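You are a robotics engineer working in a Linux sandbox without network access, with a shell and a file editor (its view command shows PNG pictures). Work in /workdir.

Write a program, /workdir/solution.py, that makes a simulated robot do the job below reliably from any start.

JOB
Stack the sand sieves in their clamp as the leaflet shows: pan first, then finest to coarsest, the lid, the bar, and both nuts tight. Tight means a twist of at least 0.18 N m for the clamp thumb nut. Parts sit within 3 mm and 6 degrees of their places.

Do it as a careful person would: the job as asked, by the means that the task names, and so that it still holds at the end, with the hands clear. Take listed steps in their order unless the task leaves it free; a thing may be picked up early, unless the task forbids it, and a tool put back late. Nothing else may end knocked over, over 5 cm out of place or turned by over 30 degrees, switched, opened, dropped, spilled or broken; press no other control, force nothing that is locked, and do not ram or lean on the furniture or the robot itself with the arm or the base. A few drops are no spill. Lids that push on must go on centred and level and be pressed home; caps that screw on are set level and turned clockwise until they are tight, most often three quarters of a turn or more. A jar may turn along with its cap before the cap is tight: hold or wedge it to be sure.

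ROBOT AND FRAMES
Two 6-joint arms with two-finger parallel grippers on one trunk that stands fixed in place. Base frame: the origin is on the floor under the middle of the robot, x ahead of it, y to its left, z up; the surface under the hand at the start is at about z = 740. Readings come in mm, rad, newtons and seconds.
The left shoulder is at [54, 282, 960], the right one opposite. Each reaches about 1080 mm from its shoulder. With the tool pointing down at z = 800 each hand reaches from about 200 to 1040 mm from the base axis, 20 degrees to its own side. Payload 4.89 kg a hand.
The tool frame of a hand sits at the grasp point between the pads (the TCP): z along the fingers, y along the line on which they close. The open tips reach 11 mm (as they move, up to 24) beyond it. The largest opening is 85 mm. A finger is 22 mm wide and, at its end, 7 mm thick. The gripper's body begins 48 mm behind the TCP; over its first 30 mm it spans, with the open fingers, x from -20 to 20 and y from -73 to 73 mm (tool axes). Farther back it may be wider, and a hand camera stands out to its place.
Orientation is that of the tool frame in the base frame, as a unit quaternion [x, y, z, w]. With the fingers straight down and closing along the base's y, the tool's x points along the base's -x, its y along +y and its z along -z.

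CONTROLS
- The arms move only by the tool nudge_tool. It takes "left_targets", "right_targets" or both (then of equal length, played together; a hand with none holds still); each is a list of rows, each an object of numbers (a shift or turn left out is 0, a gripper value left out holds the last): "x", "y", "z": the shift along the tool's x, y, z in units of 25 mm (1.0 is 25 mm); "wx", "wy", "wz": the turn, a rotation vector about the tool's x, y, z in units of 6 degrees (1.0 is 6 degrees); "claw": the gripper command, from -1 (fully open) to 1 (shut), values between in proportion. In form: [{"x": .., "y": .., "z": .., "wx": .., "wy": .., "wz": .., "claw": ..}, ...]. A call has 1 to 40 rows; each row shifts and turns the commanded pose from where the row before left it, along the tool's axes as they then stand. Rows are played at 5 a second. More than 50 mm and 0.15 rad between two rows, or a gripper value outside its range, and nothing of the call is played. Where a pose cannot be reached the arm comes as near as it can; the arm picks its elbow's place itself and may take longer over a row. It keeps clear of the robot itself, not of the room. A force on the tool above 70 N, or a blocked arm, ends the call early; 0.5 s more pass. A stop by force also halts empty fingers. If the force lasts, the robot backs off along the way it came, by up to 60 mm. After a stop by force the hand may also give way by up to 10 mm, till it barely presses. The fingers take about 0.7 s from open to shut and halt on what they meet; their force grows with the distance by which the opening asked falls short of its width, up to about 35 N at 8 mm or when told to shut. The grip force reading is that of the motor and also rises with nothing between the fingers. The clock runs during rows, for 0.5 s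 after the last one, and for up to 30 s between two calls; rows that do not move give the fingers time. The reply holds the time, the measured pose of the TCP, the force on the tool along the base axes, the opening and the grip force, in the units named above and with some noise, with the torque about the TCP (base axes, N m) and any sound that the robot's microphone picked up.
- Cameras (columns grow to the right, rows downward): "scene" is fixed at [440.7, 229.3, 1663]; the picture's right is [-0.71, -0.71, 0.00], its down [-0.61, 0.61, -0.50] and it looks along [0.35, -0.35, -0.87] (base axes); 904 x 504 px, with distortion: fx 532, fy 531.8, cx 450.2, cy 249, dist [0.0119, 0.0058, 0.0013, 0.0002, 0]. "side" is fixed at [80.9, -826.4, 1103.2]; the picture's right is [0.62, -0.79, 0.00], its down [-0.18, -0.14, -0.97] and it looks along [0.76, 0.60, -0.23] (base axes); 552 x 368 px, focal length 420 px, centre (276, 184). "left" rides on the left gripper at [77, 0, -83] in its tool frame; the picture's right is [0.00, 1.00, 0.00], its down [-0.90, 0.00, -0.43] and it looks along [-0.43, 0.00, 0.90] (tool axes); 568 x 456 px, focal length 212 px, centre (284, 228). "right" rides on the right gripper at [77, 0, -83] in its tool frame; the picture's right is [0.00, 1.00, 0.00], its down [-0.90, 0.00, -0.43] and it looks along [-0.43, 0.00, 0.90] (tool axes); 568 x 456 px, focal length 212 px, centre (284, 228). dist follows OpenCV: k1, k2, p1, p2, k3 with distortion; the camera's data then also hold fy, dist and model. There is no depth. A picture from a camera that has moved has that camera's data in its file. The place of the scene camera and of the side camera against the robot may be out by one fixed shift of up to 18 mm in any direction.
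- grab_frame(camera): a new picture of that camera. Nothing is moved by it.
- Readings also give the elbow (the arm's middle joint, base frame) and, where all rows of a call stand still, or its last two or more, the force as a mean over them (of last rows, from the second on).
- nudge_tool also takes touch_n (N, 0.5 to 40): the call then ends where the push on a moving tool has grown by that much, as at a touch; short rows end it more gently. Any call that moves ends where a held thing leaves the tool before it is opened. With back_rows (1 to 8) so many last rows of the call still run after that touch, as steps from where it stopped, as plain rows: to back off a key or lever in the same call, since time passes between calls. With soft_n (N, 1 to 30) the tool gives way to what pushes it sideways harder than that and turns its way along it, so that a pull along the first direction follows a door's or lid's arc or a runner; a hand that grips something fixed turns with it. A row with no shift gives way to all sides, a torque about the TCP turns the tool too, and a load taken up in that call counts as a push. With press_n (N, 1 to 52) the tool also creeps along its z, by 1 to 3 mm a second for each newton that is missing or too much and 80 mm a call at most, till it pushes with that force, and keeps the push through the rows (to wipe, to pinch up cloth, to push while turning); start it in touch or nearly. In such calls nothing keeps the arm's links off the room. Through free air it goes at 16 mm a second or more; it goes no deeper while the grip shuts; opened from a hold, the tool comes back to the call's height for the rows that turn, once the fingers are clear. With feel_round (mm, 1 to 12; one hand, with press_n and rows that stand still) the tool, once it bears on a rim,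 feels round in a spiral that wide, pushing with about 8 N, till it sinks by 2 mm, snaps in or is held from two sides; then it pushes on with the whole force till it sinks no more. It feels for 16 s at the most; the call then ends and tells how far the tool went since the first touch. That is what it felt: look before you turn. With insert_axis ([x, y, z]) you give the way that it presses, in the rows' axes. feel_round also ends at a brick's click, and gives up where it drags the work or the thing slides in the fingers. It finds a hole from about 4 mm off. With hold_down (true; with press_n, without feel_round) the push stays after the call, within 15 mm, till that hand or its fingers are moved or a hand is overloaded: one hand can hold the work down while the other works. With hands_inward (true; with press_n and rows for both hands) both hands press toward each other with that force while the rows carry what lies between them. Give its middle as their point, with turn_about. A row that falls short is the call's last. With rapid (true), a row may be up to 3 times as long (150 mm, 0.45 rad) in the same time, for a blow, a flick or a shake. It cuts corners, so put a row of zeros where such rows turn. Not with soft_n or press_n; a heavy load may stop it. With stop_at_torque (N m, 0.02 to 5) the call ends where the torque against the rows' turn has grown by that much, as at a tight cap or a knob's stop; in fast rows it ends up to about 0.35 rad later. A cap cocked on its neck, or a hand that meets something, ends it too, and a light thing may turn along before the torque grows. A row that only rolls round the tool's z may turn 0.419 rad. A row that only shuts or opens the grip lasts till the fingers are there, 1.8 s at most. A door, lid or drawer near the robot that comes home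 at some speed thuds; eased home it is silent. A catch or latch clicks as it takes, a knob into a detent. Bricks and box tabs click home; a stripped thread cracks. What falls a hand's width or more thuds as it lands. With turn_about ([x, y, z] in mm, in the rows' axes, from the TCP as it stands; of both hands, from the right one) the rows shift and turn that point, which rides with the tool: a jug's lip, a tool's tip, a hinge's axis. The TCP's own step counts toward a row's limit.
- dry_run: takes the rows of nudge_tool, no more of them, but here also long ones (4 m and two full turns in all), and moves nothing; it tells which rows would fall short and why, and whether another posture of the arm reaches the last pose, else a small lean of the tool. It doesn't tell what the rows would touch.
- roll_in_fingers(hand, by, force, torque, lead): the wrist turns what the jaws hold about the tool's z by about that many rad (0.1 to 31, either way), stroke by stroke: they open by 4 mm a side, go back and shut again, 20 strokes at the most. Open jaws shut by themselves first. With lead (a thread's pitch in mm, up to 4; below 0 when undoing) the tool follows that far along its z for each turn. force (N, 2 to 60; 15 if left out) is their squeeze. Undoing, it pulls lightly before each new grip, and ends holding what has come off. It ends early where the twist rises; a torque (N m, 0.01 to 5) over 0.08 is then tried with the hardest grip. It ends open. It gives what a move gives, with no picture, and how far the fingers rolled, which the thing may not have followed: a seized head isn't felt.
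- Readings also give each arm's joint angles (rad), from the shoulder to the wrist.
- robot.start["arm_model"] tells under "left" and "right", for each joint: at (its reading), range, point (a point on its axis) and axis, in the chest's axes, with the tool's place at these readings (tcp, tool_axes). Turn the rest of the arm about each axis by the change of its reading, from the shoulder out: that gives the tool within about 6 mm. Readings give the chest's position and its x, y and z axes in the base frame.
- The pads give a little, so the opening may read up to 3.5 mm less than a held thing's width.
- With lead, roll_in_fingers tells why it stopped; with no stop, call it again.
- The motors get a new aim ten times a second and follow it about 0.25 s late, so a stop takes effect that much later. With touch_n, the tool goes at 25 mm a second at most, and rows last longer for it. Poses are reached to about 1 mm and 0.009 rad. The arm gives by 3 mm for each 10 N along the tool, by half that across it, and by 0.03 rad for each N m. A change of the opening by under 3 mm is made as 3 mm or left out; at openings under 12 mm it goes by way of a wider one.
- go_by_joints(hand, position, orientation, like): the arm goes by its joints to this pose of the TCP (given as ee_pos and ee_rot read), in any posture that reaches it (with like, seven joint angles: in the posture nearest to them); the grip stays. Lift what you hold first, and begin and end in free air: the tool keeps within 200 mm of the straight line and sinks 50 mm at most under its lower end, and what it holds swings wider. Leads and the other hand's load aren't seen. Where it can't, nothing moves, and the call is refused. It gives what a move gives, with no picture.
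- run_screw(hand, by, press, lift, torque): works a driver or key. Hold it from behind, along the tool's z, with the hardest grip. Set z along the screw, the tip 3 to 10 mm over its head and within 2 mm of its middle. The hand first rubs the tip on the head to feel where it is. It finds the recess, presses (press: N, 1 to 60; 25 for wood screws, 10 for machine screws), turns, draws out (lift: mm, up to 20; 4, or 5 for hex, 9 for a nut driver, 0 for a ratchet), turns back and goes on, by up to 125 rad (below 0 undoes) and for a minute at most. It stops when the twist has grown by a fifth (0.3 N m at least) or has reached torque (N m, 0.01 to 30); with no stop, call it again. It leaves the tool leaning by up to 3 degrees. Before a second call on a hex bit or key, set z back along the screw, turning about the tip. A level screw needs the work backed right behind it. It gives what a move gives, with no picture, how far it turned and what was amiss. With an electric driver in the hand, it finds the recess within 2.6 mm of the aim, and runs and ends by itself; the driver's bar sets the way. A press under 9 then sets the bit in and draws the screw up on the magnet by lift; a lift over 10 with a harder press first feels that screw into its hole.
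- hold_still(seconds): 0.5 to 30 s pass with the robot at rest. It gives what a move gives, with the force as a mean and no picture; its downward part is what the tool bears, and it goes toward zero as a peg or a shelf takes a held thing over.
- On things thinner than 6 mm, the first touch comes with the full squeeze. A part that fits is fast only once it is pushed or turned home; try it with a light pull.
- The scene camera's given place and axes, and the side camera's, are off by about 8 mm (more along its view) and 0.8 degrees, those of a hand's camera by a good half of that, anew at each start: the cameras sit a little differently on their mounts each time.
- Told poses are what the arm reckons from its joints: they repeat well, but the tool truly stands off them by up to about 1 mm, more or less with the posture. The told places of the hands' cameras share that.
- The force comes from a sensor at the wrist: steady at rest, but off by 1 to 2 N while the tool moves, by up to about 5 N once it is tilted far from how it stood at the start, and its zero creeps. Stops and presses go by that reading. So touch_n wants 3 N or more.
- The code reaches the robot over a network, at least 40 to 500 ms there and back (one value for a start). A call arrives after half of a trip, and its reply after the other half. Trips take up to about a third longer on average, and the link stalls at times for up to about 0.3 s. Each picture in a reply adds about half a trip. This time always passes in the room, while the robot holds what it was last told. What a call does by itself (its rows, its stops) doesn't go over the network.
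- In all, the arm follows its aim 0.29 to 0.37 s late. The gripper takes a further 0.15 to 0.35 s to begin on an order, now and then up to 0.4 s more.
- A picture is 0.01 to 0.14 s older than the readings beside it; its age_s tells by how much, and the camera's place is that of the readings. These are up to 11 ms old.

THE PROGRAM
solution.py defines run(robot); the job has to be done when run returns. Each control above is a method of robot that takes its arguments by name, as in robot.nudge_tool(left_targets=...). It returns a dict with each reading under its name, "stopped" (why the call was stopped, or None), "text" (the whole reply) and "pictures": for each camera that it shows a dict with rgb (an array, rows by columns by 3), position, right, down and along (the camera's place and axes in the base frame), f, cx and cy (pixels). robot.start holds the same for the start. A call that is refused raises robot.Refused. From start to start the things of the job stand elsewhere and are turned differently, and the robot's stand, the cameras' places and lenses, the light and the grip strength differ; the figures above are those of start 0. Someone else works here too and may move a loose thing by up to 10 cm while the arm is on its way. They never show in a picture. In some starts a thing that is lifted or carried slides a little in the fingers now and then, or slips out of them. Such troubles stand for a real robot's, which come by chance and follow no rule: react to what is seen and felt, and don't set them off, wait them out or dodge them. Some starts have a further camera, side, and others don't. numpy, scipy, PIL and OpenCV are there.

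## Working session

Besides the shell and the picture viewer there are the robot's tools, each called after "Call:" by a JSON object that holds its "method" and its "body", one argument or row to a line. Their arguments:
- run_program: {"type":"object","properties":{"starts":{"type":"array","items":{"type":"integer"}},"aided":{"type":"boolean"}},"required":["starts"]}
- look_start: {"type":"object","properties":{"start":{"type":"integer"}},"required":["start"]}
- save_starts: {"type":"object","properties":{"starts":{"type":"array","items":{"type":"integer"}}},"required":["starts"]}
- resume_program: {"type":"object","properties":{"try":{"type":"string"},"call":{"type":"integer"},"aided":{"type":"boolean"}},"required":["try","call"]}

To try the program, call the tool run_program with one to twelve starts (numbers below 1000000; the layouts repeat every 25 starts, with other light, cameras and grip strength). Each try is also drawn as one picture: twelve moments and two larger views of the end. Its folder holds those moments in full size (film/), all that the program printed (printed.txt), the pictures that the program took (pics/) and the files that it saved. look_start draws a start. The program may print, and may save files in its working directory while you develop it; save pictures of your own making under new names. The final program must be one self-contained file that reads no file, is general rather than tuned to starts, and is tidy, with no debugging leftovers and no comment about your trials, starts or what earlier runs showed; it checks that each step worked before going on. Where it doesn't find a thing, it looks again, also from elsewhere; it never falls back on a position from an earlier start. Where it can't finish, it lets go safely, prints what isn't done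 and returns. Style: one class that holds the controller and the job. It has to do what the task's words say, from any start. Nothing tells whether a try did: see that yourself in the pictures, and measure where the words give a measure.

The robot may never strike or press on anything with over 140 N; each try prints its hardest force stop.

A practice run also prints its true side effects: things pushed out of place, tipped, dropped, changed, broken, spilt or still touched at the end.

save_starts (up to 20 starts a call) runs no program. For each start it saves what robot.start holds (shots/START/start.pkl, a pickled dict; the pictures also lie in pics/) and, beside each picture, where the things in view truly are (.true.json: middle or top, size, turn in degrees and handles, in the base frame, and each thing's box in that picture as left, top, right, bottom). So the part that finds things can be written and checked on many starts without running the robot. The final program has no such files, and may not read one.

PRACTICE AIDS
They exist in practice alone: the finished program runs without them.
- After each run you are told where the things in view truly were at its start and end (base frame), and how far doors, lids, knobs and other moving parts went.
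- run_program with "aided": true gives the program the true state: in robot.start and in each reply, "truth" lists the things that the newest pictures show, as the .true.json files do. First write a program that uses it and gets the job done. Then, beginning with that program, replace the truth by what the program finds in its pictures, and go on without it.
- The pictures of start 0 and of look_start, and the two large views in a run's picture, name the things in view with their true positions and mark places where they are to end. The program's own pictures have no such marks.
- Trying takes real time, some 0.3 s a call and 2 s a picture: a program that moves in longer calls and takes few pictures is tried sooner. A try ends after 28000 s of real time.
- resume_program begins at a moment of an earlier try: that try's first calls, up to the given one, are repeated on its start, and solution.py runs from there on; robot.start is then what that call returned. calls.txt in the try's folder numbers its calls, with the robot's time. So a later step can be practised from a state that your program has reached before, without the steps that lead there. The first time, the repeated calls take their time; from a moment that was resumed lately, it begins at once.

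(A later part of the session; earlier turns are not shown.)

```bash
cd /workdir; mkdir -p dev; cat > dev/summ.py <<'E'
import pickle,json,glob,sys
for s in range(20):
    d=pickle.load(open(f'shots/{s}/start.pkl','rb'))
    print('==',s,list(d['pictures']), d['left_ee_pos'],d['right_ee_pos'],d['chest position'],[ (c,p['rgb'].shape,p['f']) for c,p in d['pictures'].items()], d['pictures']['scene']['position'])
    T={}
    for f in glob.glob(f'shots/{s}/pics/*.true.json'):
        for t in json.load(open(f))['things']:
            T[(t['name'],tuple(t['centre']))]=t
    for k,t in sorted(T.items()): print('   ',t['name'],t['centre'],t['size'],t['yaw'],t['tilt'],t['foot_top_z'],[k for k in t if k not in('name','centre','size','yaw','tilt','foot_top_z','box')])
E
python3 dev/summ.py
```

```text
== 0 ['scene', 'right', 'left', 'side'] [666.1, 258.0, 995.6] [625.4, -382.8, 1059.2] [0.0, 0.1, 960.1] [('scene', (504, 904, 3), 532.0), ('right', (456, 568, 3), 212.2), ('left', (456, 568, 3), 212.2), ('side', (368, 552, 3), 419.9)] [ 440.7  229.3 1663. ]
    blue sieve [883.0, -27.0, 757.0] [102.0, 102.0, 34.0] 89.0 0 [740.0, 774.0] []
    catch pan [722.0, -262.0, 757.0] [102.0, 102.0, 34.0] 5.0 0 [740.0, 774.0] []
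    clamp bar [977.0, -62.0, 757.0] [180.0, 24.0, 34.0] 85.0 0 [740.0, 774.0] []
    clamp thumb nut [884.0, -390.0, 747.0] [28.0, 28.0, 14.0] 132.0 0 [740.0, 754.0] []
    clamp thumb nut [915.0, 125.0, 747.0] [28.0, 28.0, 14.0] -102.0 0 [740.0, 754.0] []
    green sieve [898.0, -658.0, 757.0] [102.0, 102.0, 34.0] 59.0 0 [740.0, 774.0] []
    red sieve [985.0, -386.0, 757.0] [102.0, 102.0, 34.0] 164.0 0 [740.0, 774.0] []
    sieve clamp [865.0, -200.0, 841.0] [200.0, 136.0, 202.0] -90.0 0 [740.0, 942.0] []
    sieve lid [719.0, -80.0, 753.0] [100.0, 100.0, 27.0] 82.0 0 [740.0, 767.0] []
    yellow sieve [757.0, 136.0, 757.0] [102.0, 102.0, 34.0] -60.0 0 [740.0, 774.0] []
== 1 ['scene', 'right', 'left', 'side'] [612.1, 433.6, 1060.5] [545.1, -131.3, 1038.3] [-0.0, 0.0, 960.0] [('scene', (504, 904, 3), 603.6), ('right', (456, 568, 3), 212.2), ('left', (456, 568, 3), 212.2), ('side', (368, 552, 3), 505.5)] [ 456.1  421.6 1705.1]
    blue sieve [836.0, 312.0, 757.0] [102.0, 102.0, 34.0] -176.0 0 [740.0, 774.0] []
    catch pan [662.0, -342.0, 757.0] [102.0, 102.0, 34.0] -72.0 0 [740.0, 774.0] []
    clamp bar [808.0, 85.0, 757.0] [180.0, 24.0, 34.0] -95.0 0 [740.0, 774.0] []
    clamp thumb nut [623.0, 244.0, 747.0] [28.0, 28.0, 14.0] 79.0 0 [740.0, 754.0] []
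    clamp thumb nut [763.0, -273.0, 747.0] [28.0, 28.0, 14.0] 58.0 0 [740.0, 754.0] []
    green sieve [753.0, -526.0, 757.0] [102.0, 102.0, 34.0] -38.0 0 [740.0, 774.0] []
    red sieve [925.0, -328.0, 757.0] [102.0, 102.0, 34.0] 124.0 0 [740.0, 774.0] []
    sieve clamp [863.0, -125.0, 841.0] [200.0, 136.0, 202.0] 23.0 0 [740.0, 942.0] []
    sieve lid [916.0, 167.0, 753.0] [100.0, 100.0, 27.0] 14.0 0 [740.0, 767.0] []
    yellow sieve [659.0, 103.0, 757.0] [102.0, 102.0, 34.0] -45.0 0 [740.0, 774.0] []
== 2 ['scene', 'right', 'left', 'side'] [669.0, 307.5, 1008.6] [527.1, -190.7, 986.2] [0.0, -0.0, 960.0] [('scene', (504, 904, 3), 554.5), ('right', (456, 568, 3), 212.2), ('left', (456, 568, 3), 212.2), ('side', (368, 552, 3), 505.5)] [ 626.5  325.2 1715.9]
    blue sieve [913.0, 197.0, 757.0] [102.0, 102.0, 34.0] -162.0 0 [740.0, 774.0] []
    catch pan [758.0, -610.0, 757.0] [102.0, 102.0, 34.0] -46.0 0 [740.0, 774.0] []
    clamp bar [672.0, -364.0, 757.0] [180.0, 24.0, 34.0] 97.0 0 [740.0, 774.0] []
    clamp thumb nut [801.0, 233.0, 747.0] [28.0, 28.0, 14.0] 3.0 0 [740.0, 754.0] []
    clamp thumb nut [890.0, -522.0, 747.0] [28.0, 28.0, 14.0] -17.0 0 [740.0, 754.0] []
    green sieve [785.0, -406.0, 757.0] [102.0, 102.0, 34.0] -178.0 0 [740.0, 774.0] []
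    red sieve [966.0, -666.0, 757.0] [102.0, 102.0, 34.0] -166.0 0 [740.0, 774.0] []
    sieve clamp [855.0, -223.0, 841.0] [200.0, 136.0, 202.0] 0.0 0 [740.0, 942.0] []
    sieve lid [756.0, -5.0, 753.0] [100.0, 100.0, 27.0] 124.0 0 [740.0, 767.0] []
    yellow sieve [908.0, -16.0, 757.0] [102.0, 102.0, 34.0] 88.0 0 [740.0, 774.0] []
== 3 ['scene', 'right', 'left', 'side'] [675.8, 314.4, 1081.3] [580.4, -208.7, 1015.4] [0.2, -0.1, 959.9] [('scene', (504, 904, 3), 427.6), ('right', (456, 568, 3), 212.2), ('left', (456, 568, 3), 212.2), ('side', (368, 552, 3), 472.0)] [ 532.6 -804.  1621.9]
    blue sieve [832.0, -29.0, 757.0] [102.0, 102.0, 34.0] -63.0 0 [740.0, 774.0] []
    catch pan [692.0, -456.0, 757.0] [102.0, 102.0, 34.0] -74.0 0 [740.0, 774.0] []
    clamp bar [637.0, -186.0, 757.0] [180.0, 24.0, 34.0] 101.0 0 [740.0, 774.0] []
    clamp thumb nut [819.0, 99.0, 747.0] [28.0, 28.0, 14.0] -1.0 0 [740.0, 754.0] []
    clamp thumb nut [921.0, -398.0, 747.0] [28.0, 28.0, 14.0] 60.0 0 [740.0, 754.0] []
    green sieve [717.0, -628.0, 757.0] [102.0, 102.0, 34.0] 14.0 0 [740.0, 774.0] []
    red sieve [872.0, -564.0, 757.0] [102.0, 102.0, 34.0] -135.0 0 [740.0, 774.0] []
    sieve clamp [765.0, -236.0, 841.0] [200.0, 136.0, 202.0] -98.0 0 [740.0, 942.0] []
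    sieve lid [678.0, 52.0, 753.0] [100.0, 100.0, 27.0] -78.0 0 [740.0, 767.0] []
    yellow sieve [694.0, 243.0, 757.0] [102.0, 102.0, 34.0] -85.0 0 [740.0, 774.0] []
== 4 ['scene', 'right', 'left', 'side'] [540.7, 148.4, 1069.9] [546.2, -310.7, 1053.4] [-0.1, 0.2, 960.1] [('scene', (504, 904, 3), 533.6), ('right', (456, 568, 3), 212.2), ('left', (456, 568, 3), 212.2), ('side', (368, 552, 3), 467.7)] [ 566.8  527.1 1461.4]
    blue sieve [819.0, -14.0, 757.0] [102.0, 102.0, 34.0] -165.0 0 [740.0, 774.0] []
    catch pan [692.0, -505.0, 757.0] [102.0, 102.0, 34.0] 91.0 0 [740.0, 774.0] []
    clamp bar [693.0, -284.0, 757.0] [180.0, 24.0, 34.0] -70.0 0 [740.0, 774.0] []
    clamp thumb nut [885.0, 110.0, 747.0] [28.0, 28.0, 14.0] -129.0 0 [740.0, 754.0] []
    clamp thumb nut [963.0, -585.0, 747.0] [28.0, 28.0, 14.0] 157.0 0 [740.0, 754.0] []
    green sieve [743.0, -680.0, 757.0] [102.0, 102.0, 34.0] -92.0 0 [740.0, 774.0] []
    red sieve [901.0, -465.0, 757.0] [102.0, 102.0, 34.0] 118.0 0 [740.0, 774.0] []
    sieve clamp [884.0, -267.0, 841.0] [200.0, 136.0, 202.0] 102.0 0 [740.0, 942.0] []
    sieve lid [663.0, -85.0, 753.0] [100.0, 100.0, 27.0] 160.0 0 [740.0, 767.0] []
    yellow sieve [731.0, 192.0, 757.0] [102.0, 102.0, 34.0] -36.0 0 [740.0, 774.0] []
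== 5 ['scene', 'right', 'left', 'side'] [629.9, 344.6, 1038.5] [612.3, -233.0, 1062.2] [-0.1, -0.1, 960.0] [('scene', (504, 904, 3), 510.5), ('right', (456, 568, 3), 212.2), ('left', (456, 568, 3), 212.2), ('side', (368, 552, 3), 505.5)] [ 306.6 -875.8 1401.8]
    blue sieve [709.0, 246.0, 757.0] [102.0, 102.0, 34.0] 137.0 0 [740.0, 774.0] []
    catch pan [782.0, -339.0, 757.0] [102.0, 102.0, 34.0] -104.0 0 [740.0, 774.0] []
    clamp bar [665.0, -137.0, 757.0] [180.0, 24.0, 34.0] 104.0 0 [740.0, 774.0] []
    clamp thumb nut [623.0, 4.0, 747.0] [28.0, 28.0, 14.0] 146.0 0 [740.0, 754.0] []
    clamp thumb nut [674.0, -358.0, 747.0] [28.0, 28.0, 14.0] -85.0 0 [740.0, 754.0] []
    green sieve [784.0, -593.0, 757.0] [102.0, 102.0, 34.0] 102.0 0 [740.0, 774.0] []
    red sieve [975.0, -337.0, 757.0] [102.0, 102.0, 34.0] -16.0 0 [740.0, 774.0] []
    sieve clamp [856.0, -112.0, 841.0] [200.0, 136.0, 202.0] 80.0 0 [740.0, 942.0] []
    sieve lid [751.0, 86.0, 753.0] [100.0, 100.0, 27.0] -69.0 0 [740.0, 767.0] []
    yellow sieve [934.0, 248.0, 757.0] [102.0, 102.0, 34.0] -48.0 0 [740.0, 774.0] []
== 6 ['scene', 'right', 'left', 'side'] [585.9, 214.3, 1024.3] [577.8, -285.6, 1004.6] [0.1, 0.1, 959.8] [('scene', (504, 904, 3), 676.8), ('right', (456, 568, 3), 212.2), ('left', (456, 568, 3), 212.2), ('side', (368, 552, 3), 505.5)] [ 528.9  360.8 1735.5]
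    blue sieve [898.0, 67.0, 757.0] [102.0, 102.0, 34.0] -56.0 0 [740.0, 774.0] []
    catch pan [744.0, -404.0, 757.0] [102.0, 102.0, 34.0] 80.0 0 [740.0, 774.0] []
    clamp bar [696.0, -182.0, 757.0] [180.0, 24.0, 34.0] -110.0 0 [740.0, 774.0] []
    clamp thumb nut [768.0, -7.0, 747.0] [28.0, 28.0, 14.0] 169.0 0 [740.0, 754.0] []
    clamp thumb nut [842.0, -554.0, 747.0] [28.0, 28.0, 14.0] 31.0 0 [740.0, 754.0] []
    green sieve [735.0, -586.0, 757.0] [102.0, 102.0, 34.0] 112.0 0 [740.0, 774.0] []
    red sieve [911.0, -369.0, 757.0] [102.0, 102.0, 34.0] -145.0 0 [740.0, 774.0] []
    sieve clamp [888.0, -162.0, 841.0] [200.0, 136.0, 202.0] 131.0 0 [740.0, 942.0] []
    sieve lid [1063.0, 209.0, 753.0] [100.0, 100.0, 27.0] 31.0 0 [740.0, 767.0] []
    yellow sieve [713.0, 95.0, 757.0] [102.0, 102.0, 34.0] 99.0 0 [740.0, 774.0] []
== 7 ['scene', 'right', 'left', 'side'] [677.0, 252.4, 1027.9] [697.3, -310.5, 1015.6] [-0.0, -0.1, 960.1] [('scene', (504, 904, 3), 451.5), ('right', (456, 568, 3), 212.2), ('left', (456, 568, 3), 212.2), ('side', (368, 552, 3), 505.5)] [ 679.6 -899.8 1441.9]
    blue sieve [999.0, 85.0, 757.0] [102.0, 102.0, 34.0] -83.0 0 [740.0, 774.0] []
    catch pan [721.0, -322.0, 757.0] [102.0, 102.0, 34.0] 99.0 0 [740.0, 774.0] []
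    clamp bar [697.0, -154.0, 757.0] [180.0, 24.0, 34.0] -122.0 0 [740.0, 774.0] []
    clamp thumb nut [874.0, 18.0, 747.0] [28.0, 28.0, 14.0] -159.0 0 [740.0, 754.0] []
    clamp thumb nut [895.0, -585.0, 747.0] [28.0, 28.0, 14.0] 130.0 0 [740.0, 754.0] []
    green sieve [745.0, -529.0, 757.0] [102.0, 102.0, 34.0] -157.0 0 [740.0, 774.0] []
    red sieve [941.0, -329.0, 757.0] [102.0, 102.0, 34.0] -94.0 0 [740.0, 774.0] []
    sieve clamp [887.0, -148.0, 841.0] [200.0, 136.0, 202.0] 2.0 0 [740.0, 942.0] []
    sieve lid [752.0, 8.0, 753.0] [100.0, 100.0, 27.0] 87.0 0 [740.0, 767.0] []
    yellow sieve [838.0, 250.0, 757.0] [102.0, 102.0, 34.0] 122.0 0 [740.0, 774.0] []
== 8 ['scene', 'right', 'left', 'side'] [626.9, 307.5, 1009.0] [592.5, -212.4, 981.5] [0.0, 0.2, 960.1] [('scene', (504, 904, 3), 676.8), ('right', (456, 568, 3), 212.2), ('left', (456, 568, 3), 212.2), ('side', (368, 552, 3), 493.1)] [ -27.5 -960.  1587.1]
    blue sieve [867.0, 157.0, 757.0] [102.0, 102.0, 34.0] 101.0 0 [740.0, 774.0] []
    catch pan [677.0, -392.0, 757.0] [102.0, 102.0, 34.0] 90.0 0 [740.0, 774.0] []
    clamp bar [717.0, -166.0, 757.0] [180.0, 24.0, 34.0] 94.0 0 [740.0, 774.0] []
    clamp thumb nut [802.0, 7.0, 747.0] [28.0, 28.0, 14.0] 145.0 0 [740.0, 754.0] []
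    clamp thumb nut [828.0, -344.0, 747.0] [28.0, 28.0, 14.0] 8.0 0 [740.0, 754.0] []
    green sieve [705.0, -597.0, 757.0] [102.0, 102.0, 34.0] -91.0 0 [740.0, 774.0] []
    red sieve [882.0, -439.0, 757.0] [102.0, 102.0, 34.0] -100.0 0 [740.0, 774.0] []
    sieve clamp [834.0, -194.0, 841.0] [200.0, 136.0, 202.0] -83.0 0 [740.0, 942.0] []
    sieve lid [680.0, 61.0, 753.0] [100.0, 100.0, 27.0] 86.0 0 [740.0, 767.0] []
    yellow sieve [708.0, 211.0, 757.0] [102.0, 102.0, 34.0] 44.0 0 [740.0, 774.0] []
== 9 ['scene', 'right', 'left', 'side'] [612.9, 226.2, 1012.2] [621.6, -220.6, 1059.9] [-0.2, -0.2, 960.0] [('scene', (504, 904, 3), 556.6), ('right', (456, 568, 3), 212.2), ('left', (456, 568, 3), 212.2), ('side', (368, 552, 3), 473.7)] [ 347.8 -786.8 1514.5]
    blue sieve [891.0, 55.0, 757.0] [102.0, 102.0, 34.0] -69.0 0 [740.0, 774.0] []
    catch pan [728.0, -489.0, 757.0] [102.0, 102.0, 34.0] -30.0 0 [740.0, 774.0] []
    clamp bar [696.0, -172.0, 757.0] [180.0, 24.0, 34.0] 143.0 0 [740.0, 774.0] []
    clamp thumb nut [709.0, -322.0, 747.0] [28.0, 28.0, 14.0] 91.0 0 [740.0, 754.0] []
    clamp thumb nut [758.0, 74.0, 747.0] [28.0, 28.0, 14.0] 65.0 0 [740.0, 754.0] []
    green sieve [912.0, -597.0, 757.0] [102.0, 102.0, 34.0] 86.0 0 [740.0, 774.0] []
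    red sieve [902.0, -405.0, 757.0] [102.0, 102.0, 34.0] 32.0 0 [740.0, 774.0] []
    sieve clamp [889.0, -196.0, 841.0] [200.0, 136.0, 202.0] -106.0 0 [740.0, 942.0] []
    sieve lid [654.0, -1.0, 753.0] [100.0, 100.0, 27.0] -94.0 0 [740.0, 767.0] []
    yellow sieve [655.0, 149.0, 757.0] [102.0, 102.0, 34.0] 8.0 0 [740.0, 774.0] []
== 10 ['scene', 'right', 'left', 'side'] [658.4, 258.2, 1090.9] [402.7, -620.0, 1002.2] [-0.0, 0.0, 959.9] [('scene', (504, 904, 3), 519.2), ('right', (456, 568, 3), 212.2), ('left', (456, 568, 3), 212.2), ('side', (368, 552, 3), 505.5)] [ 380.4 -879.9 1519.5]
    blue sieve [947.0, 30.0, 757.0] [102.0, 102.0, 34.0] -120.0 0 [740.0, 774.0] []
    catch pan [758.0, -430.0, 757.0] [102.0, 102.0, 34.0] 134.0 0 [740.0, 774.0] []
    clamp bar [767.0, -242.0, 757.0] [180.0, 24.0, 34.0] -53.0 0 [740.0, 774.0] []
    clamp thumb nut [948.0, 181.0, 747.0] [28.0, 28.0, 14.0] -170.0 0 [740.0, 754.0] []
    clamp thumb nut [964.0, -543.0, 747.0] [28.0, 28.0, 14.0] -126.0 0 [740.0, 754.0] []
    green sieve [853.0, -632.0, 757.0] [102.0, 102.0, 34.0] -28.0 0 [740.0, 774.0] []
    red sieve [965.0, -436.0, 757.0] [102.0, 102.0, 34.0] -18.0 0 [740.0, 774.0] []
    sieve clamp [921.0, -237.0, 841.0] [200.0, 136.0, 202.0] -87.0 0 [740.0, 942.0] []
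    sieve lid [773.0, -26.0, 753.0] [100.0, 100.0, 27.0] 62.0 0 [740.0, 767.0] []
    yellow sieve [751.0, 186.0, 757.0] [102.0, 102.0, 34.0] -158.0 0 [740.0, 774.0] []
== 11 ['scene', 'right', 'left', 'side'] [511.1, 230.4, 1017.1] [535.7, -166.6, 1059.0] [0.1, -0.0, 960.1] [('scene', (504, 904, 3), 534.6), ('right', (456, 568, 3), 212.2), ('left', (456, 568, 3), 212.2), ('side', (368, 552, 3), 454.4)] [ 620.4  625.9 1425. ]
    blue sieve [802.0, 37.0, 757.0] [102.0, 102.0, 34.0] 4.0 0 [740.0, 774.0] []
    catch pan [688.0, -431.0, 757.0] [102.0, 102.0, 34.0] 72.0 0 [740.0, 774.0] []
    clamp bar [683.0, -139.0, 757.0] [180.0, 24.0, 34.0] -68.0 0 [740.0, 774.0] []
    clamp thumb nut [911.0, 47.0, 747.0] [28.0, 28.0, 14.0] -161.0 0 [740.0, 754.0] []
    clamp thumb nut [930.0, -560.0, 747.0] [28.0, 28.0, 14.0] -102.0 0 [740.0, 754.0] []
    green sieve [776.0, -621.0, 757.0] [102.0, 102.0, 34.0] 4.0 0 [740.0, 774.0] []
    red sieve [857.0, -435.0, 757.0] [102.0, 102.0, 34.0] 48.0 0 [740.0, 774.0] []
    sieve clamp [841.0, -167.0, 841.0] [200.0, 136.0, 202.0] -87.0 0 [740.0, 942.0] []
    sieve lid [674.0, 94.0, 753.0] [100.0, 100.0, 27.0] 83.0 0 [740.0, 767.0] []
    yellow sieve [740.0, 265.0, 757.0] [102.0, 102.0, 34.0] -80.0 0 [740.0, 774.0] []
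== 12 ['scene', 'right', 'left', 'side'] [539.1, 151.8, 1013.2] [626.9, -291.1, 1089.1] [0.0, 0.0, 960.0] [('scene', (504, 904, 3), 613.8), ('right', (456, 568, 3), 212.2), ('left', (456, 568, 3), 212.2), ('side', (368, 552, 3), 505.5)] [  515.6 -1285.2  1733.5]
    blue sieve [852.0, -59.0, 757.0] [102.0, 102.0, 34.0] 141.0 0 [740.0, 774.0] []
    catch pan [799.0, -509.0, 757.0] [102.0, 102.0, 34.0] -18.0 0 [740.0, 774.0] []
    clamp bar [778.0, -416.0, 757.0] [180.0, 24.0, 34.0] -2.0 0 [740.0, 774.0] []
    clamp thumb nut [762.0, -609.0, 747.0] [28.0, 28.0, 14.0] 82.0 0 [740.0, 754.0] []
    clamp thumb nut [871.0, 116.0, 747.0] [28.0, 28.0, 14.0] 105.0 0 [740.0, 754.0] []
    green sieve [761.0, -747.0, 757.0] [102.0, 102.0, 34.0] 90.0 0 [740.0, 774.0] []
    red sieve [966.0, -464.0, 757.0] [102.0, 102.0, 34.0] -151.0 0 [740.0, 774.0] []
    sieve clamp [903.0, -264.0, 841.0] [200.0, 136.0, 202.0] 9.0 0 [740.0, 942.0] []
    sieve lid [701.0, -81.0, 753.0] [100.0, 100.0, 27.0] -70.0 0 [740.0, 767.0] []
    yellow sieve [745.0, 109.0, 757.0] [102.0, 102.0, 34.0] 143.0 0 [740.0, 774.0] []
== 13 ['scene', 'right', 'left', 'side'] [592.1, 221.7, 1084.1] [515.3, -220.1, 1075.3] [-0.2, 0.1, 960.0] [('scene', (504, 904, 3), 503.2), ('right', (456, 568, 3), 212.2), ('left', (456, 568, 3), 212.2), ('side', (368, 552, 3), 505.5)] [ 445.  -906.1 1461.8]
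    blue sieve [886.0, 50.0, 757.0] [102.0, 102.0, 34.0] -165.0 0 [740.0, 774.0] []
    catch pan [738.0, -378.0, 757.0] [102.0, 102.0, 34.0] -85.0 0 [740.0, 774.0] []
    clamp bar [742.0, -140.0, 757.0] [180.0, 24.0, 34.0] -84.0 0 [740.0, 774.0] []
    clamp thumb nut [899.0, -623.0, 747.0] [28.0, 28.0, 14.0] -150.0 0 [740.0, 754.0] []
    clamp thumb nut [999.0, 198.0, 747.0] [28.0, 28.0, 14.0] -134.0 0 [740.0, 754.0] []
    green sieve [745.0, -569.0, 757.0] [102.0, 102.0, 34.0] 82.0 0 [740.0, 774.0] []
    red sieve [985.0, -391.0, 757.0] [102.0, 102.0, 34.0] 163.0 0 [740.0, 774.0] []
    sieve clamp [907.0, -184.0, 841.0] [200.0, 136.0, 202.0] -128.0 0 [740.0, 942.0] []
    sieve lid [694.0, 42.0, 753.0] [100.0, 100.0, 27.0] 5.0 0 [740.0, 767.0] []
    yellow sieve [789.0, 193.0, 757.0] [102.0, 102.0, 34.0] 6.0 0 [740.0, 774.0] []
== 14 ['scene', 'right', 'left', 'side'] [618.9, 188.2, 1064.0] [552.7, -246.7, 1060.1] [-0.1, -0.1, 960.1] [('scene', (504, 904, 3), 434.8), ('right', (456, 568, 3), 212.2), ('left', (456, 568, 3), 212.2), ('side', (368, 552, 3), 505.5)] [ 640.8 -979.9 1475.3]
    blue sieve [831.0, -70.0, 757.0] [102.0, 102.0, 34.0] -88.0 0 [740.0, 774.0] []
    catch pan [698.0, -494.0, 757.0] [102.0, 102.0, 34.0] -61.0 0 [740.0, 774.0] []
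    clamp bar [673.0, -389.0, 757.0] [180.0, 24.0, 34.0] 176.0 0 [740.0, 774.0] []
    clamp thumb nut [688.0, -306.0, 747.0] [28.0, 28.0, 14.0] -167.0 0 [740.0, 754.0] []
    clamp thumb nut [843.0, 126.0, 747.0] [28.0, 28.0, 14.0] 68.0 0 [740.0, 754.0] []
    green sieve [700.0, -649.0, 757.0] [102.0, 102.0, 34.0] 162.0 0 [740.0, 774.0] []
    red sieve [857.0, -463.0, 757.0] [102.0, 102.0, 34.0] -177.0 0 [740.0, 774.0] []
    sieve clamp [815.0, -250.0, 841.0] [200.0, 136.0, 202.0] -90.0 0 [740.0, 942.0] []
    sieve lid [657.0, 10.0, 753.0] [100.0, 100.0, 27.0] 160.0 0 [740.0, 767.0] []
    yellow sieve [662.0, 189.0, 757.0] [102.0, 102.0, 34.0] 35.0 0 [740.0, 774.0] []
== 15 ['scene', 'right', 'left', 'side'] [607.9, 381.2, 1074.9] [662.8, -177.7, 1039.2] [-0.1, 0.1, 959.9] [('scene', (504, 904, 3), 513.3), ('right', (456, 568, 3), 212.2), ('left', (456, 568, 3), 212.2), ('side', (368, 552, 3), 505.5)] [ 445.4 -835.1 1484.4]
    blue sieve [930.0, 92.0, 757.0] [102.0, 102.0, 34.0] -173.0 0 [740.0, 774.0] []
    catch pan [716.0, -373.0, 757.0] [102.0, 102.0, 34.0] -74.0 0 [740.0, 774.0] []
    clamp bar [698.0, -130.0, 757.0] [180.0, 24.0, 34.0] -94.0 0 [740.0, 774.0] []
    clamp thumb nut [878.0, -378.0, 747.0] [28.0, 28.0, 14.0] 86.0 0 [740.0, 754.0] []
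    clamp thumb nut [886.0, 259.0, 747.0] [28.0, 28.0, 14.0] -38.0 0 [740.0, 754.0] []
    green sieve [838.0, -545.0, 757.0] [102.0, 102.0, 34.0] 37.0 0 [740.0, 774.0] []
    red sieve [997.0, -358.0, 757.0] [102.0, 102.0, 34.0] 93.0 0 [740.0, 774.0] []
    sieve clamp [824.0, -169.0, 841.0] [200.0, 136.0, 202.0] -96.0 0 [740.0, 942.0] []
    sieve lid [770.0, 112.0, 753.0] [100.0, 100.0, 27.0] 46.0 0 [740.0, 767.0] []
    yellow sieve [734.0, 291.0, 757.0] [102.0, 102.0, 34.0] -31.0 0 [740.0, 774.0] []
== 16 ['scene', 'right', 'left', 'side'] [665.5, 321.5, 1008.1] [605.5, -257.0, 983.1] [0.1, -0.1, 960.0] [('scene', (504, 904, 3), 473.8), ('right', (456, 568, 3), 212.2), ('left', (456, 568, 3), 212.2), ('side', (368, 552, 3), 505.5)] [ 580.1 -793.  1567.7]
    blue sieve [950.0, 57.0, 757.0] [102.0, 102.0, 34.0] -90.0 0 [740.0, 774.0] []
    catch pan [707.0, -370.0, 757.0] [102.0, 102.0, 34.0] -12.0 0 [740.0, 774.0] []
    clamp bar [742.0, -133.0, 757.0] [180.0, 24.0, 34.0] -101.0 0 [740.0, 774.0] []
    clamp thumb nut [820.0, -518.0, 747.0] [28.0, 28.0, 14.0] -21.0 0 [740.0, 754.0] []
    clamp thumb nut [881.0, 190.0, 747.0] [28.0, 28.0, 14.0] -142.0 0 [740.0, 754.0] []
    green sieve [950.0, -554.0, 757.0] [102.0, 102.0, 34.0] -88.0 0 [740.0, 774.0] []
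    red sieve [898.0, -365.0, 757.0] [102.0, 102.0, 34.0] -13.0 0 [740.0, 774.0] []
    sieve clamp [913.0, -143.0, 841.0] [200.0, 136.0, 202.0] 86.0 0 [740.0, 942.0] []
    sieve lid [746.0, 58.0, 753.0] [100.0, 100.0, 27.0] 148.0 0 [740.0, 767.0] []
    yellow sieve [750.0, 283.0, 757.0] [102.0, 102.0, 34.0] -14.0 0 [740.0, 774.0] []
== 17 ['scene', 'right', 'left', 'side'] [656.3, 374.9, 1030.5] [586.3, -247.3, 990.0] [-0.1, -0.0, 959.9] [('scene', (504, 904, 3), 445.2), ('right', (456, 568, 3), 212.2), ('left', (456, 568, 3), 212.2), ('side', (368, 552, 3), 505.5)] [ 575.7 -745.4 1600.5]
    blue sieve [830.0, 70.0, 757.0] [102.0, 102.0, 34.0] -90.0 0 [740.0, 774.0] []
    catch pan [669.0, -407.0, 757.0] [102.0, 102.0, 34.0] 70.0 0 [740.0, 774.0] []
    clamp bar [700.0, 21.0, 757.0] [180.0, 24.0, 34.0] 114.0 0 [740.0, 774.0] []
    clamp thumb nut [652.0, -161.0, 747.0] [28.0, 28.0, 14.0] 113.0 0 [740.0, 754.0] []
    clamp thumb nut [930.0, 45.0, 747.0] [28.0, 28.0, 14.0] -65.0 0 [740.0, 754.0] []
    green sieve [873.0, -538.0, 757.0] [102.0, 102.0, 34.0] 54.0 0 [740.0, 774.0] []
    red sieve [821.0, -337.0, 757.0] [102.0, 102.0, 34.0] -63.0 0 [740.0, 774.0] []
    sieve clamp [897.0, -119.0, 841.0] [200.0, 136.0, 202.0] 63.0 0 [740.0, 942.0] []
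    sieve lid [917.0, 213.0, 753.0] [100.0, 100.0, 27.0] 156.0 0 [740.0, 767.0] []
    yellow sieve [694.0, 269.0, 757.0] [102.0, 102.0, 34.0] -19.0 0 [740.0, 774.0] []
== 18 ['scene', 'right', 'left', 'side'] [548.5, 116.0, 992.7] [592.0, -340.8, 1000.7] [-0.0, 0.0, 960.1] [('scene', (504, 904, 3), 507.6), ('right', (456, 568, 3), 212.2), ('left', (456, 568, 3), 212.2), ('side', (368, 552, 3), 505.5)] [  589.3 -1191.4  1420.7]
    blue sieve [797.0, -92.0, 757.0] [102.0, 102.0, 34.0] -72.0 0 [740.0, 774.0] []
    catch pan [676.0, -486.0, 757.0] [102.0, 102.0, 34.0] 36.0 0 [740.0, 774.0] []
    clamp bar [730.0, -297.0, 757.0] [180.0, 24.0, 34.0] -77.0 0 [740.0, 774.0] []
    clamp thumb nut [779.0, -604.0, 747.0] [28.0, 28.0, 14.0] -34.0 0 [740.0, 754.0] []
    clamp thumb nut [937.0, -200.0, 747.0] [28.0, 28.0, 14.0] -136.0 0 [740.0, 754.0] []
    green sieve [698.0, -729.0, 757.0] [102.0, 102.0, 34.0] 143.0 0 [740.0, 774.0] []
    red sieve [916.0, -575.0, 757.0] [102.0, 102.0, 34.0] 161.0 0 [740.0, 774.0] []
    sieve clamp [887.0, -342.0, 841.0] [200.0, 136.0, 202.0] 4.0 0 [740.0, 942.0] []
    sieve lid [623.0, -72.0, 753.0] [100.0, 100.0, 27.0] -57.0 0 [740.0, 767.0] []
    yellow sieve [955.0, 57.0, 757.0] [102.0, 102.0, 34.0] 72.0 0 [740.0, 774.0] []
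== 19 ['scene', 'right', 'left', 'side'] [611.3, 185.2, 1067.4] [554.1, -334.8, 1046.4] [-0.1, 0.2, 959.9] [('scene', (504, 904, 3), 586.7), ('right', (456, 568, 3), 212.2), ('left', (456, 568, 3), 212.2), ('side', (368, 552, 3), 419.0)] [  515.2 -1026.6  1954.1]
    blue sieve [886.0, -15.0, 757.0] [102.0, 102.0, 34.0] -62.0 0 [740.0, 774.0] []
    catch pan [702.0, -484.0, 757.0] [102.0, 102.0, 34.0] 123.0 0 [740.0, 774.0] []
    clamp bar [742.0, -271.0, 757.0] [180.0, 24.0, 34.0] 97.0 0 [740.0, 774.0] []
    clamp thumb nut [817.0, -576.0, 747.0] [28.0, 28.0, 14.0] 169.0 0 [740.0, 754.0] []
    clamp thumb nut [885.0, 120.0, 747.0] [28.0, 28.0, 14.0] -83.0 0 [740.0, 754.0] []
    green sieve [764.0, -699.0, 757.0] [102.0, 102.0, 34.0] 163.0 0 [740.0, 774.0] []
    red sieve [866.0, -436.0, 757.0] [102.0, 102.0, 34.0] 96.0 0 [740.0, 774.0] []
    sieve clamp [920.0, -239.0, 841.0] [200.0, 136.0, 202.0] 76.0 0 [740.0, 942.0] []
    sieve lid [725.0, -77.0, 753.0] [100.0, 100.0, 27.0] 142.0 0 [740.0, 767.0] []
    yellow sieve [724.0, 108.0, 757.0] [102.0, 102.0, 34.0] -149.0 0 [740.0, 774.0] []
```

```bash
cd /workdir; cat > dev/mont.py <<'E'
import sys,cv2,numpy as np
def mont(ims,cols,out):
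    h=max(i.shape[0] for i in ims); w=max(i.shape[1] for i in ims)
    rows=(len(ims)+cols-1)//cols
    M=np.zeros((rows*h,cols*w,3),np.uint8)
    for k,i in enumerate(ims):
        if i.ndim==2: i=cv2.cvtColor(i,cv2.COLOR_GRAY2BGR)
        M[(k//cols)*h:(k//cols)*h+i.shape[0],(k%cols)*w:(k%cols)*w+i.shape[1]]=i
    cv2.imwrite(out,M)
if __name__=='__main__':
    out=sys.argv[1]; cols=int(sys.argv[2]); sc=float(sys.argv[3])
    mont([cv2.resize(cv2.imread(f),None,fx=sc,fy=sc,interpolation=cv2.INTER_AREA if sc<1 else cv2.INTER_CUBIC) for f in sys.argv[4:]],cols,out)
E
python3 dev/mont.py pics/m1.png 2 1 shots/{1,2,3,5,6,8}/pics/000_scene.png
python3 -c "
import cv2
i=cv2.imread('shots/0/pics/000_scene.png')[0:330,190:620]
cv2.imwrite('pics/c.png',cv2.resize(i,None,fx=4,fy=4,interpolation=cv2.INTER_CUBIC))"
```

```text
(no output)
```

View /workdir/pics/m1.png

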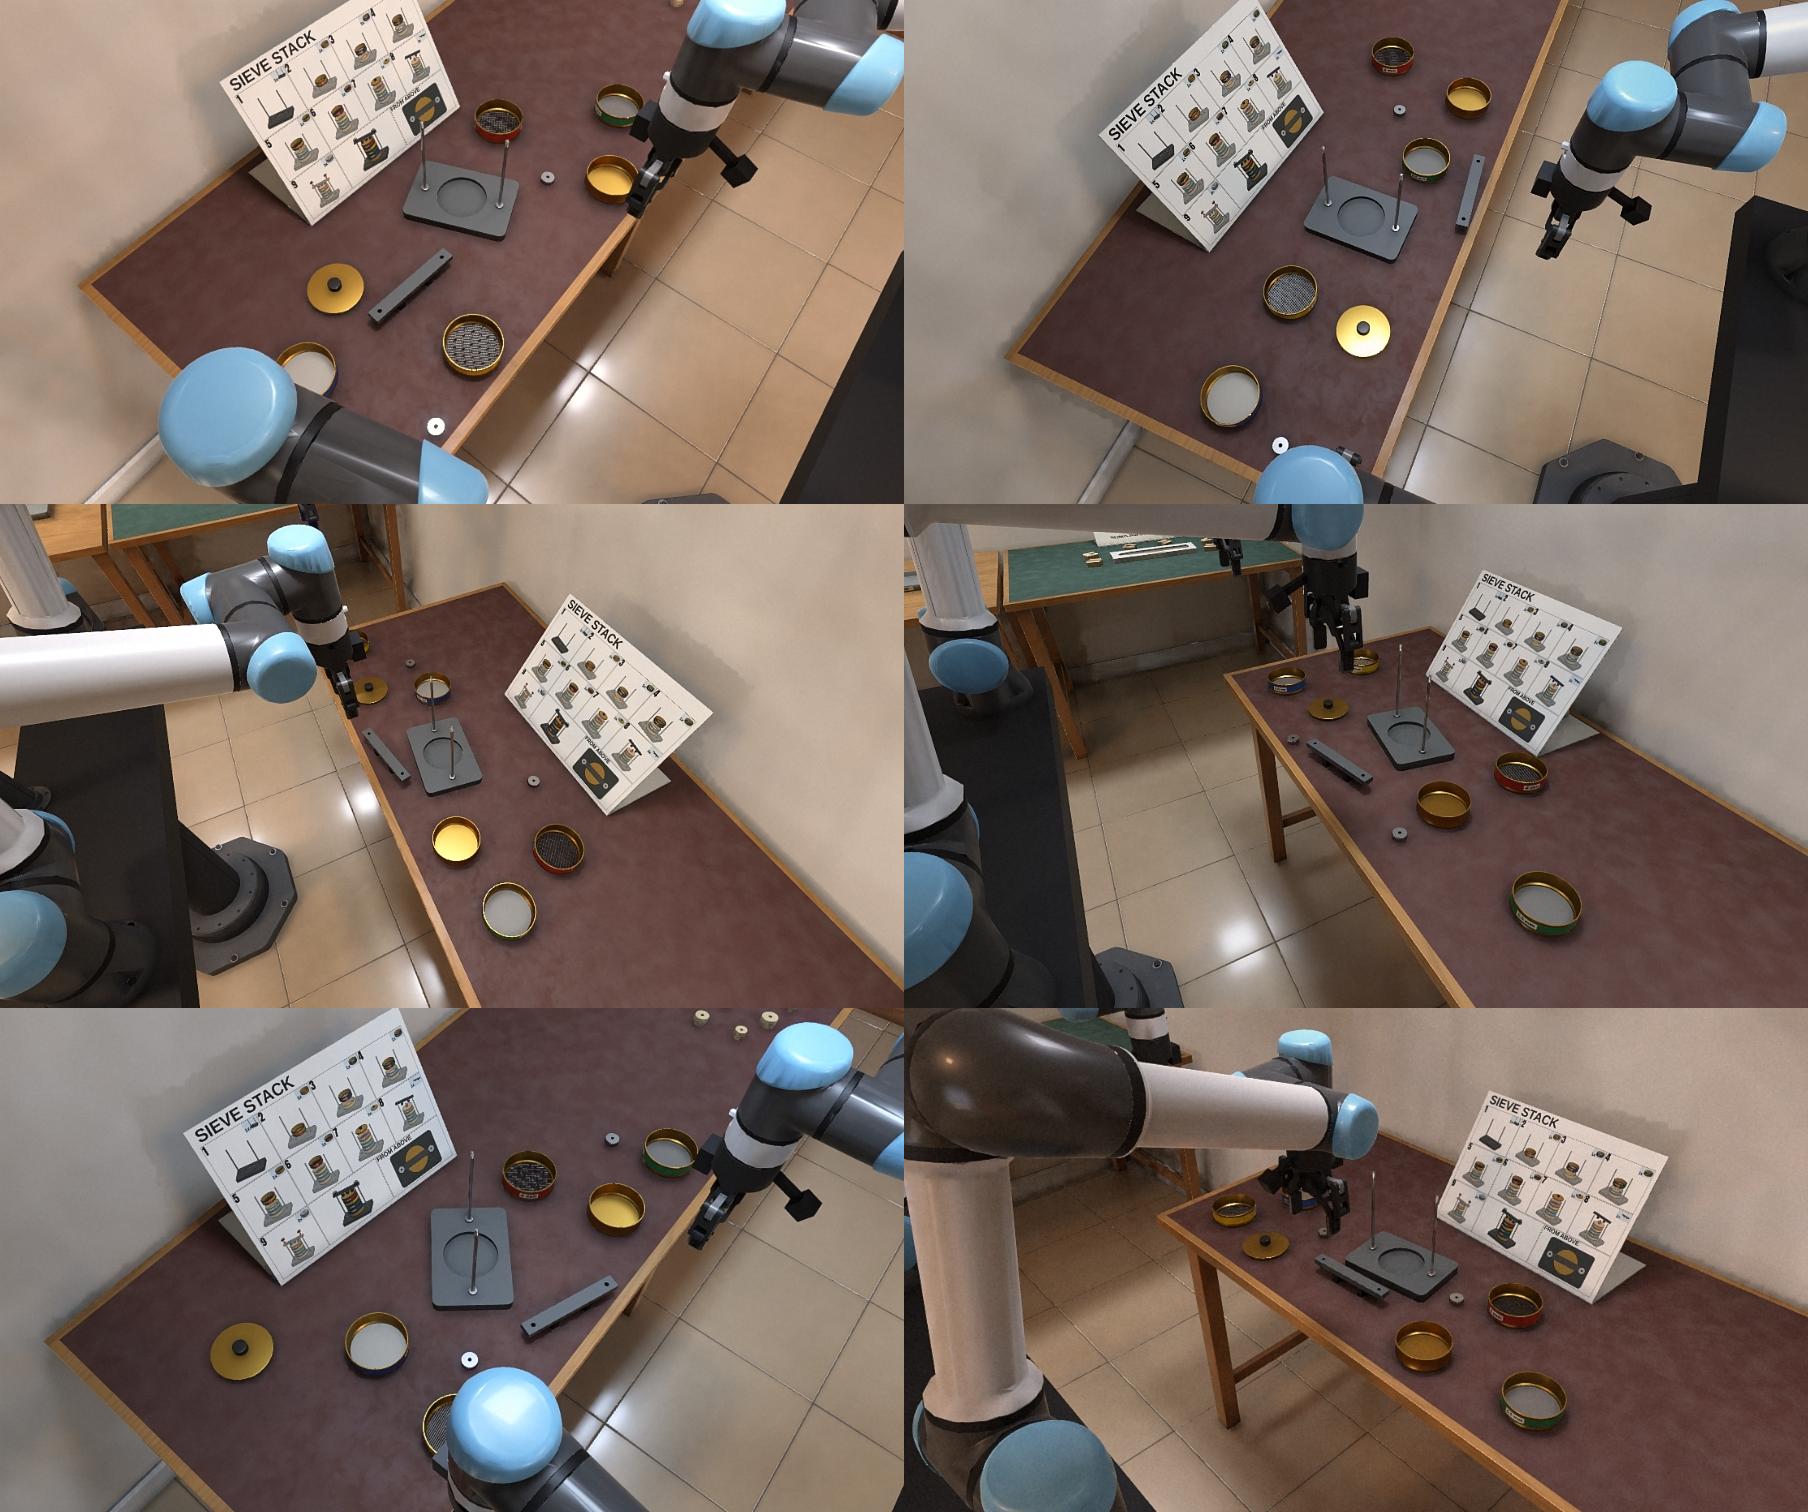

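View /workdir/pics/c.png

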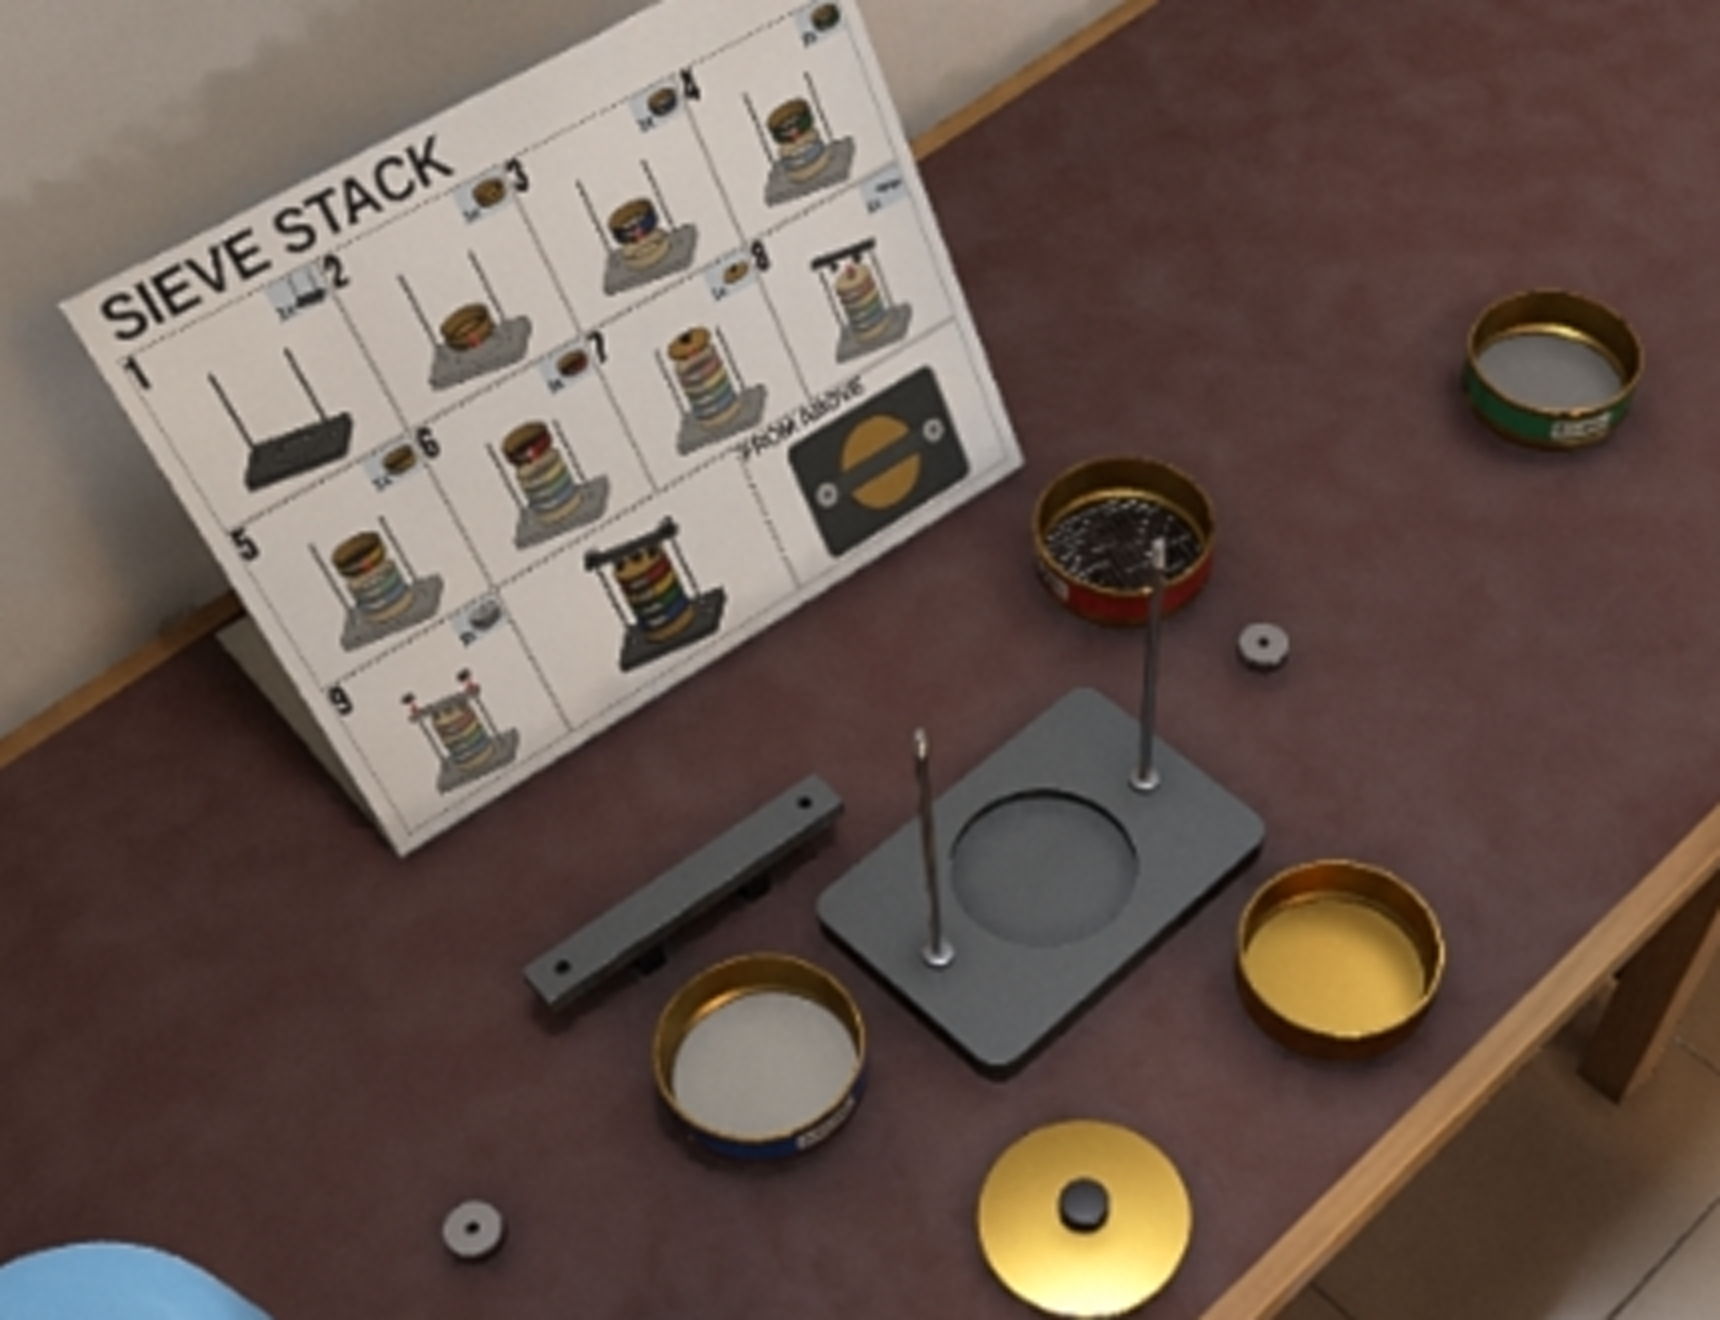

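Call:
{"method": "look_start", "body": {
  "start": 0
}}

```text
t: 0.0
left_ee_pos: [666.1, 258.0, 995.6]
left_ee_rot: [0.0, 1.0, 0.0, 0.0]
left_ft_force: [0.0, 0.0, 0.0]
left_ft_torque: [0.0, 0.0, 0.0]
left_finger_gap: 85.2
left_grip_force: 0.1
left_joint angles: [0.045, 0.337, 0.0, 1.553, 1.89, 1.571, 0.045]
left_elbow: [200.1, 407.0, 1361.0]
right_ee_pos: [625.4, -382.8, 1059.2]
right_ee_rot: [0.001, 1.0, -0.001, 0.0]
right_ft_force: [0.0, 0.0, 0.0]
right_ft_torque: [0.0, 0.0, 0.0]
right_finger_gap: 85.2
right_grip_force: 0.1
right_joint angles: [-0.171, 0.157, 0.0, 1.616, 1.773, 1.573, -0.171]
right_elbow: [127.1, -425.0, 1380.1]
chest position: [0.0, 0.1, 960.1]
chest axes: [[1.0, -0.0004, 0.0], [0.0004, 1.0, 0.0], [0.0, 0.0, 1.0]]
pictures: runs/003_start0/pics/000_scene.png, runs/003_start0/pics/000_right.png, runs/003_start0/pics/000_left.png, runs/003_start0/pics/000_side.png
```

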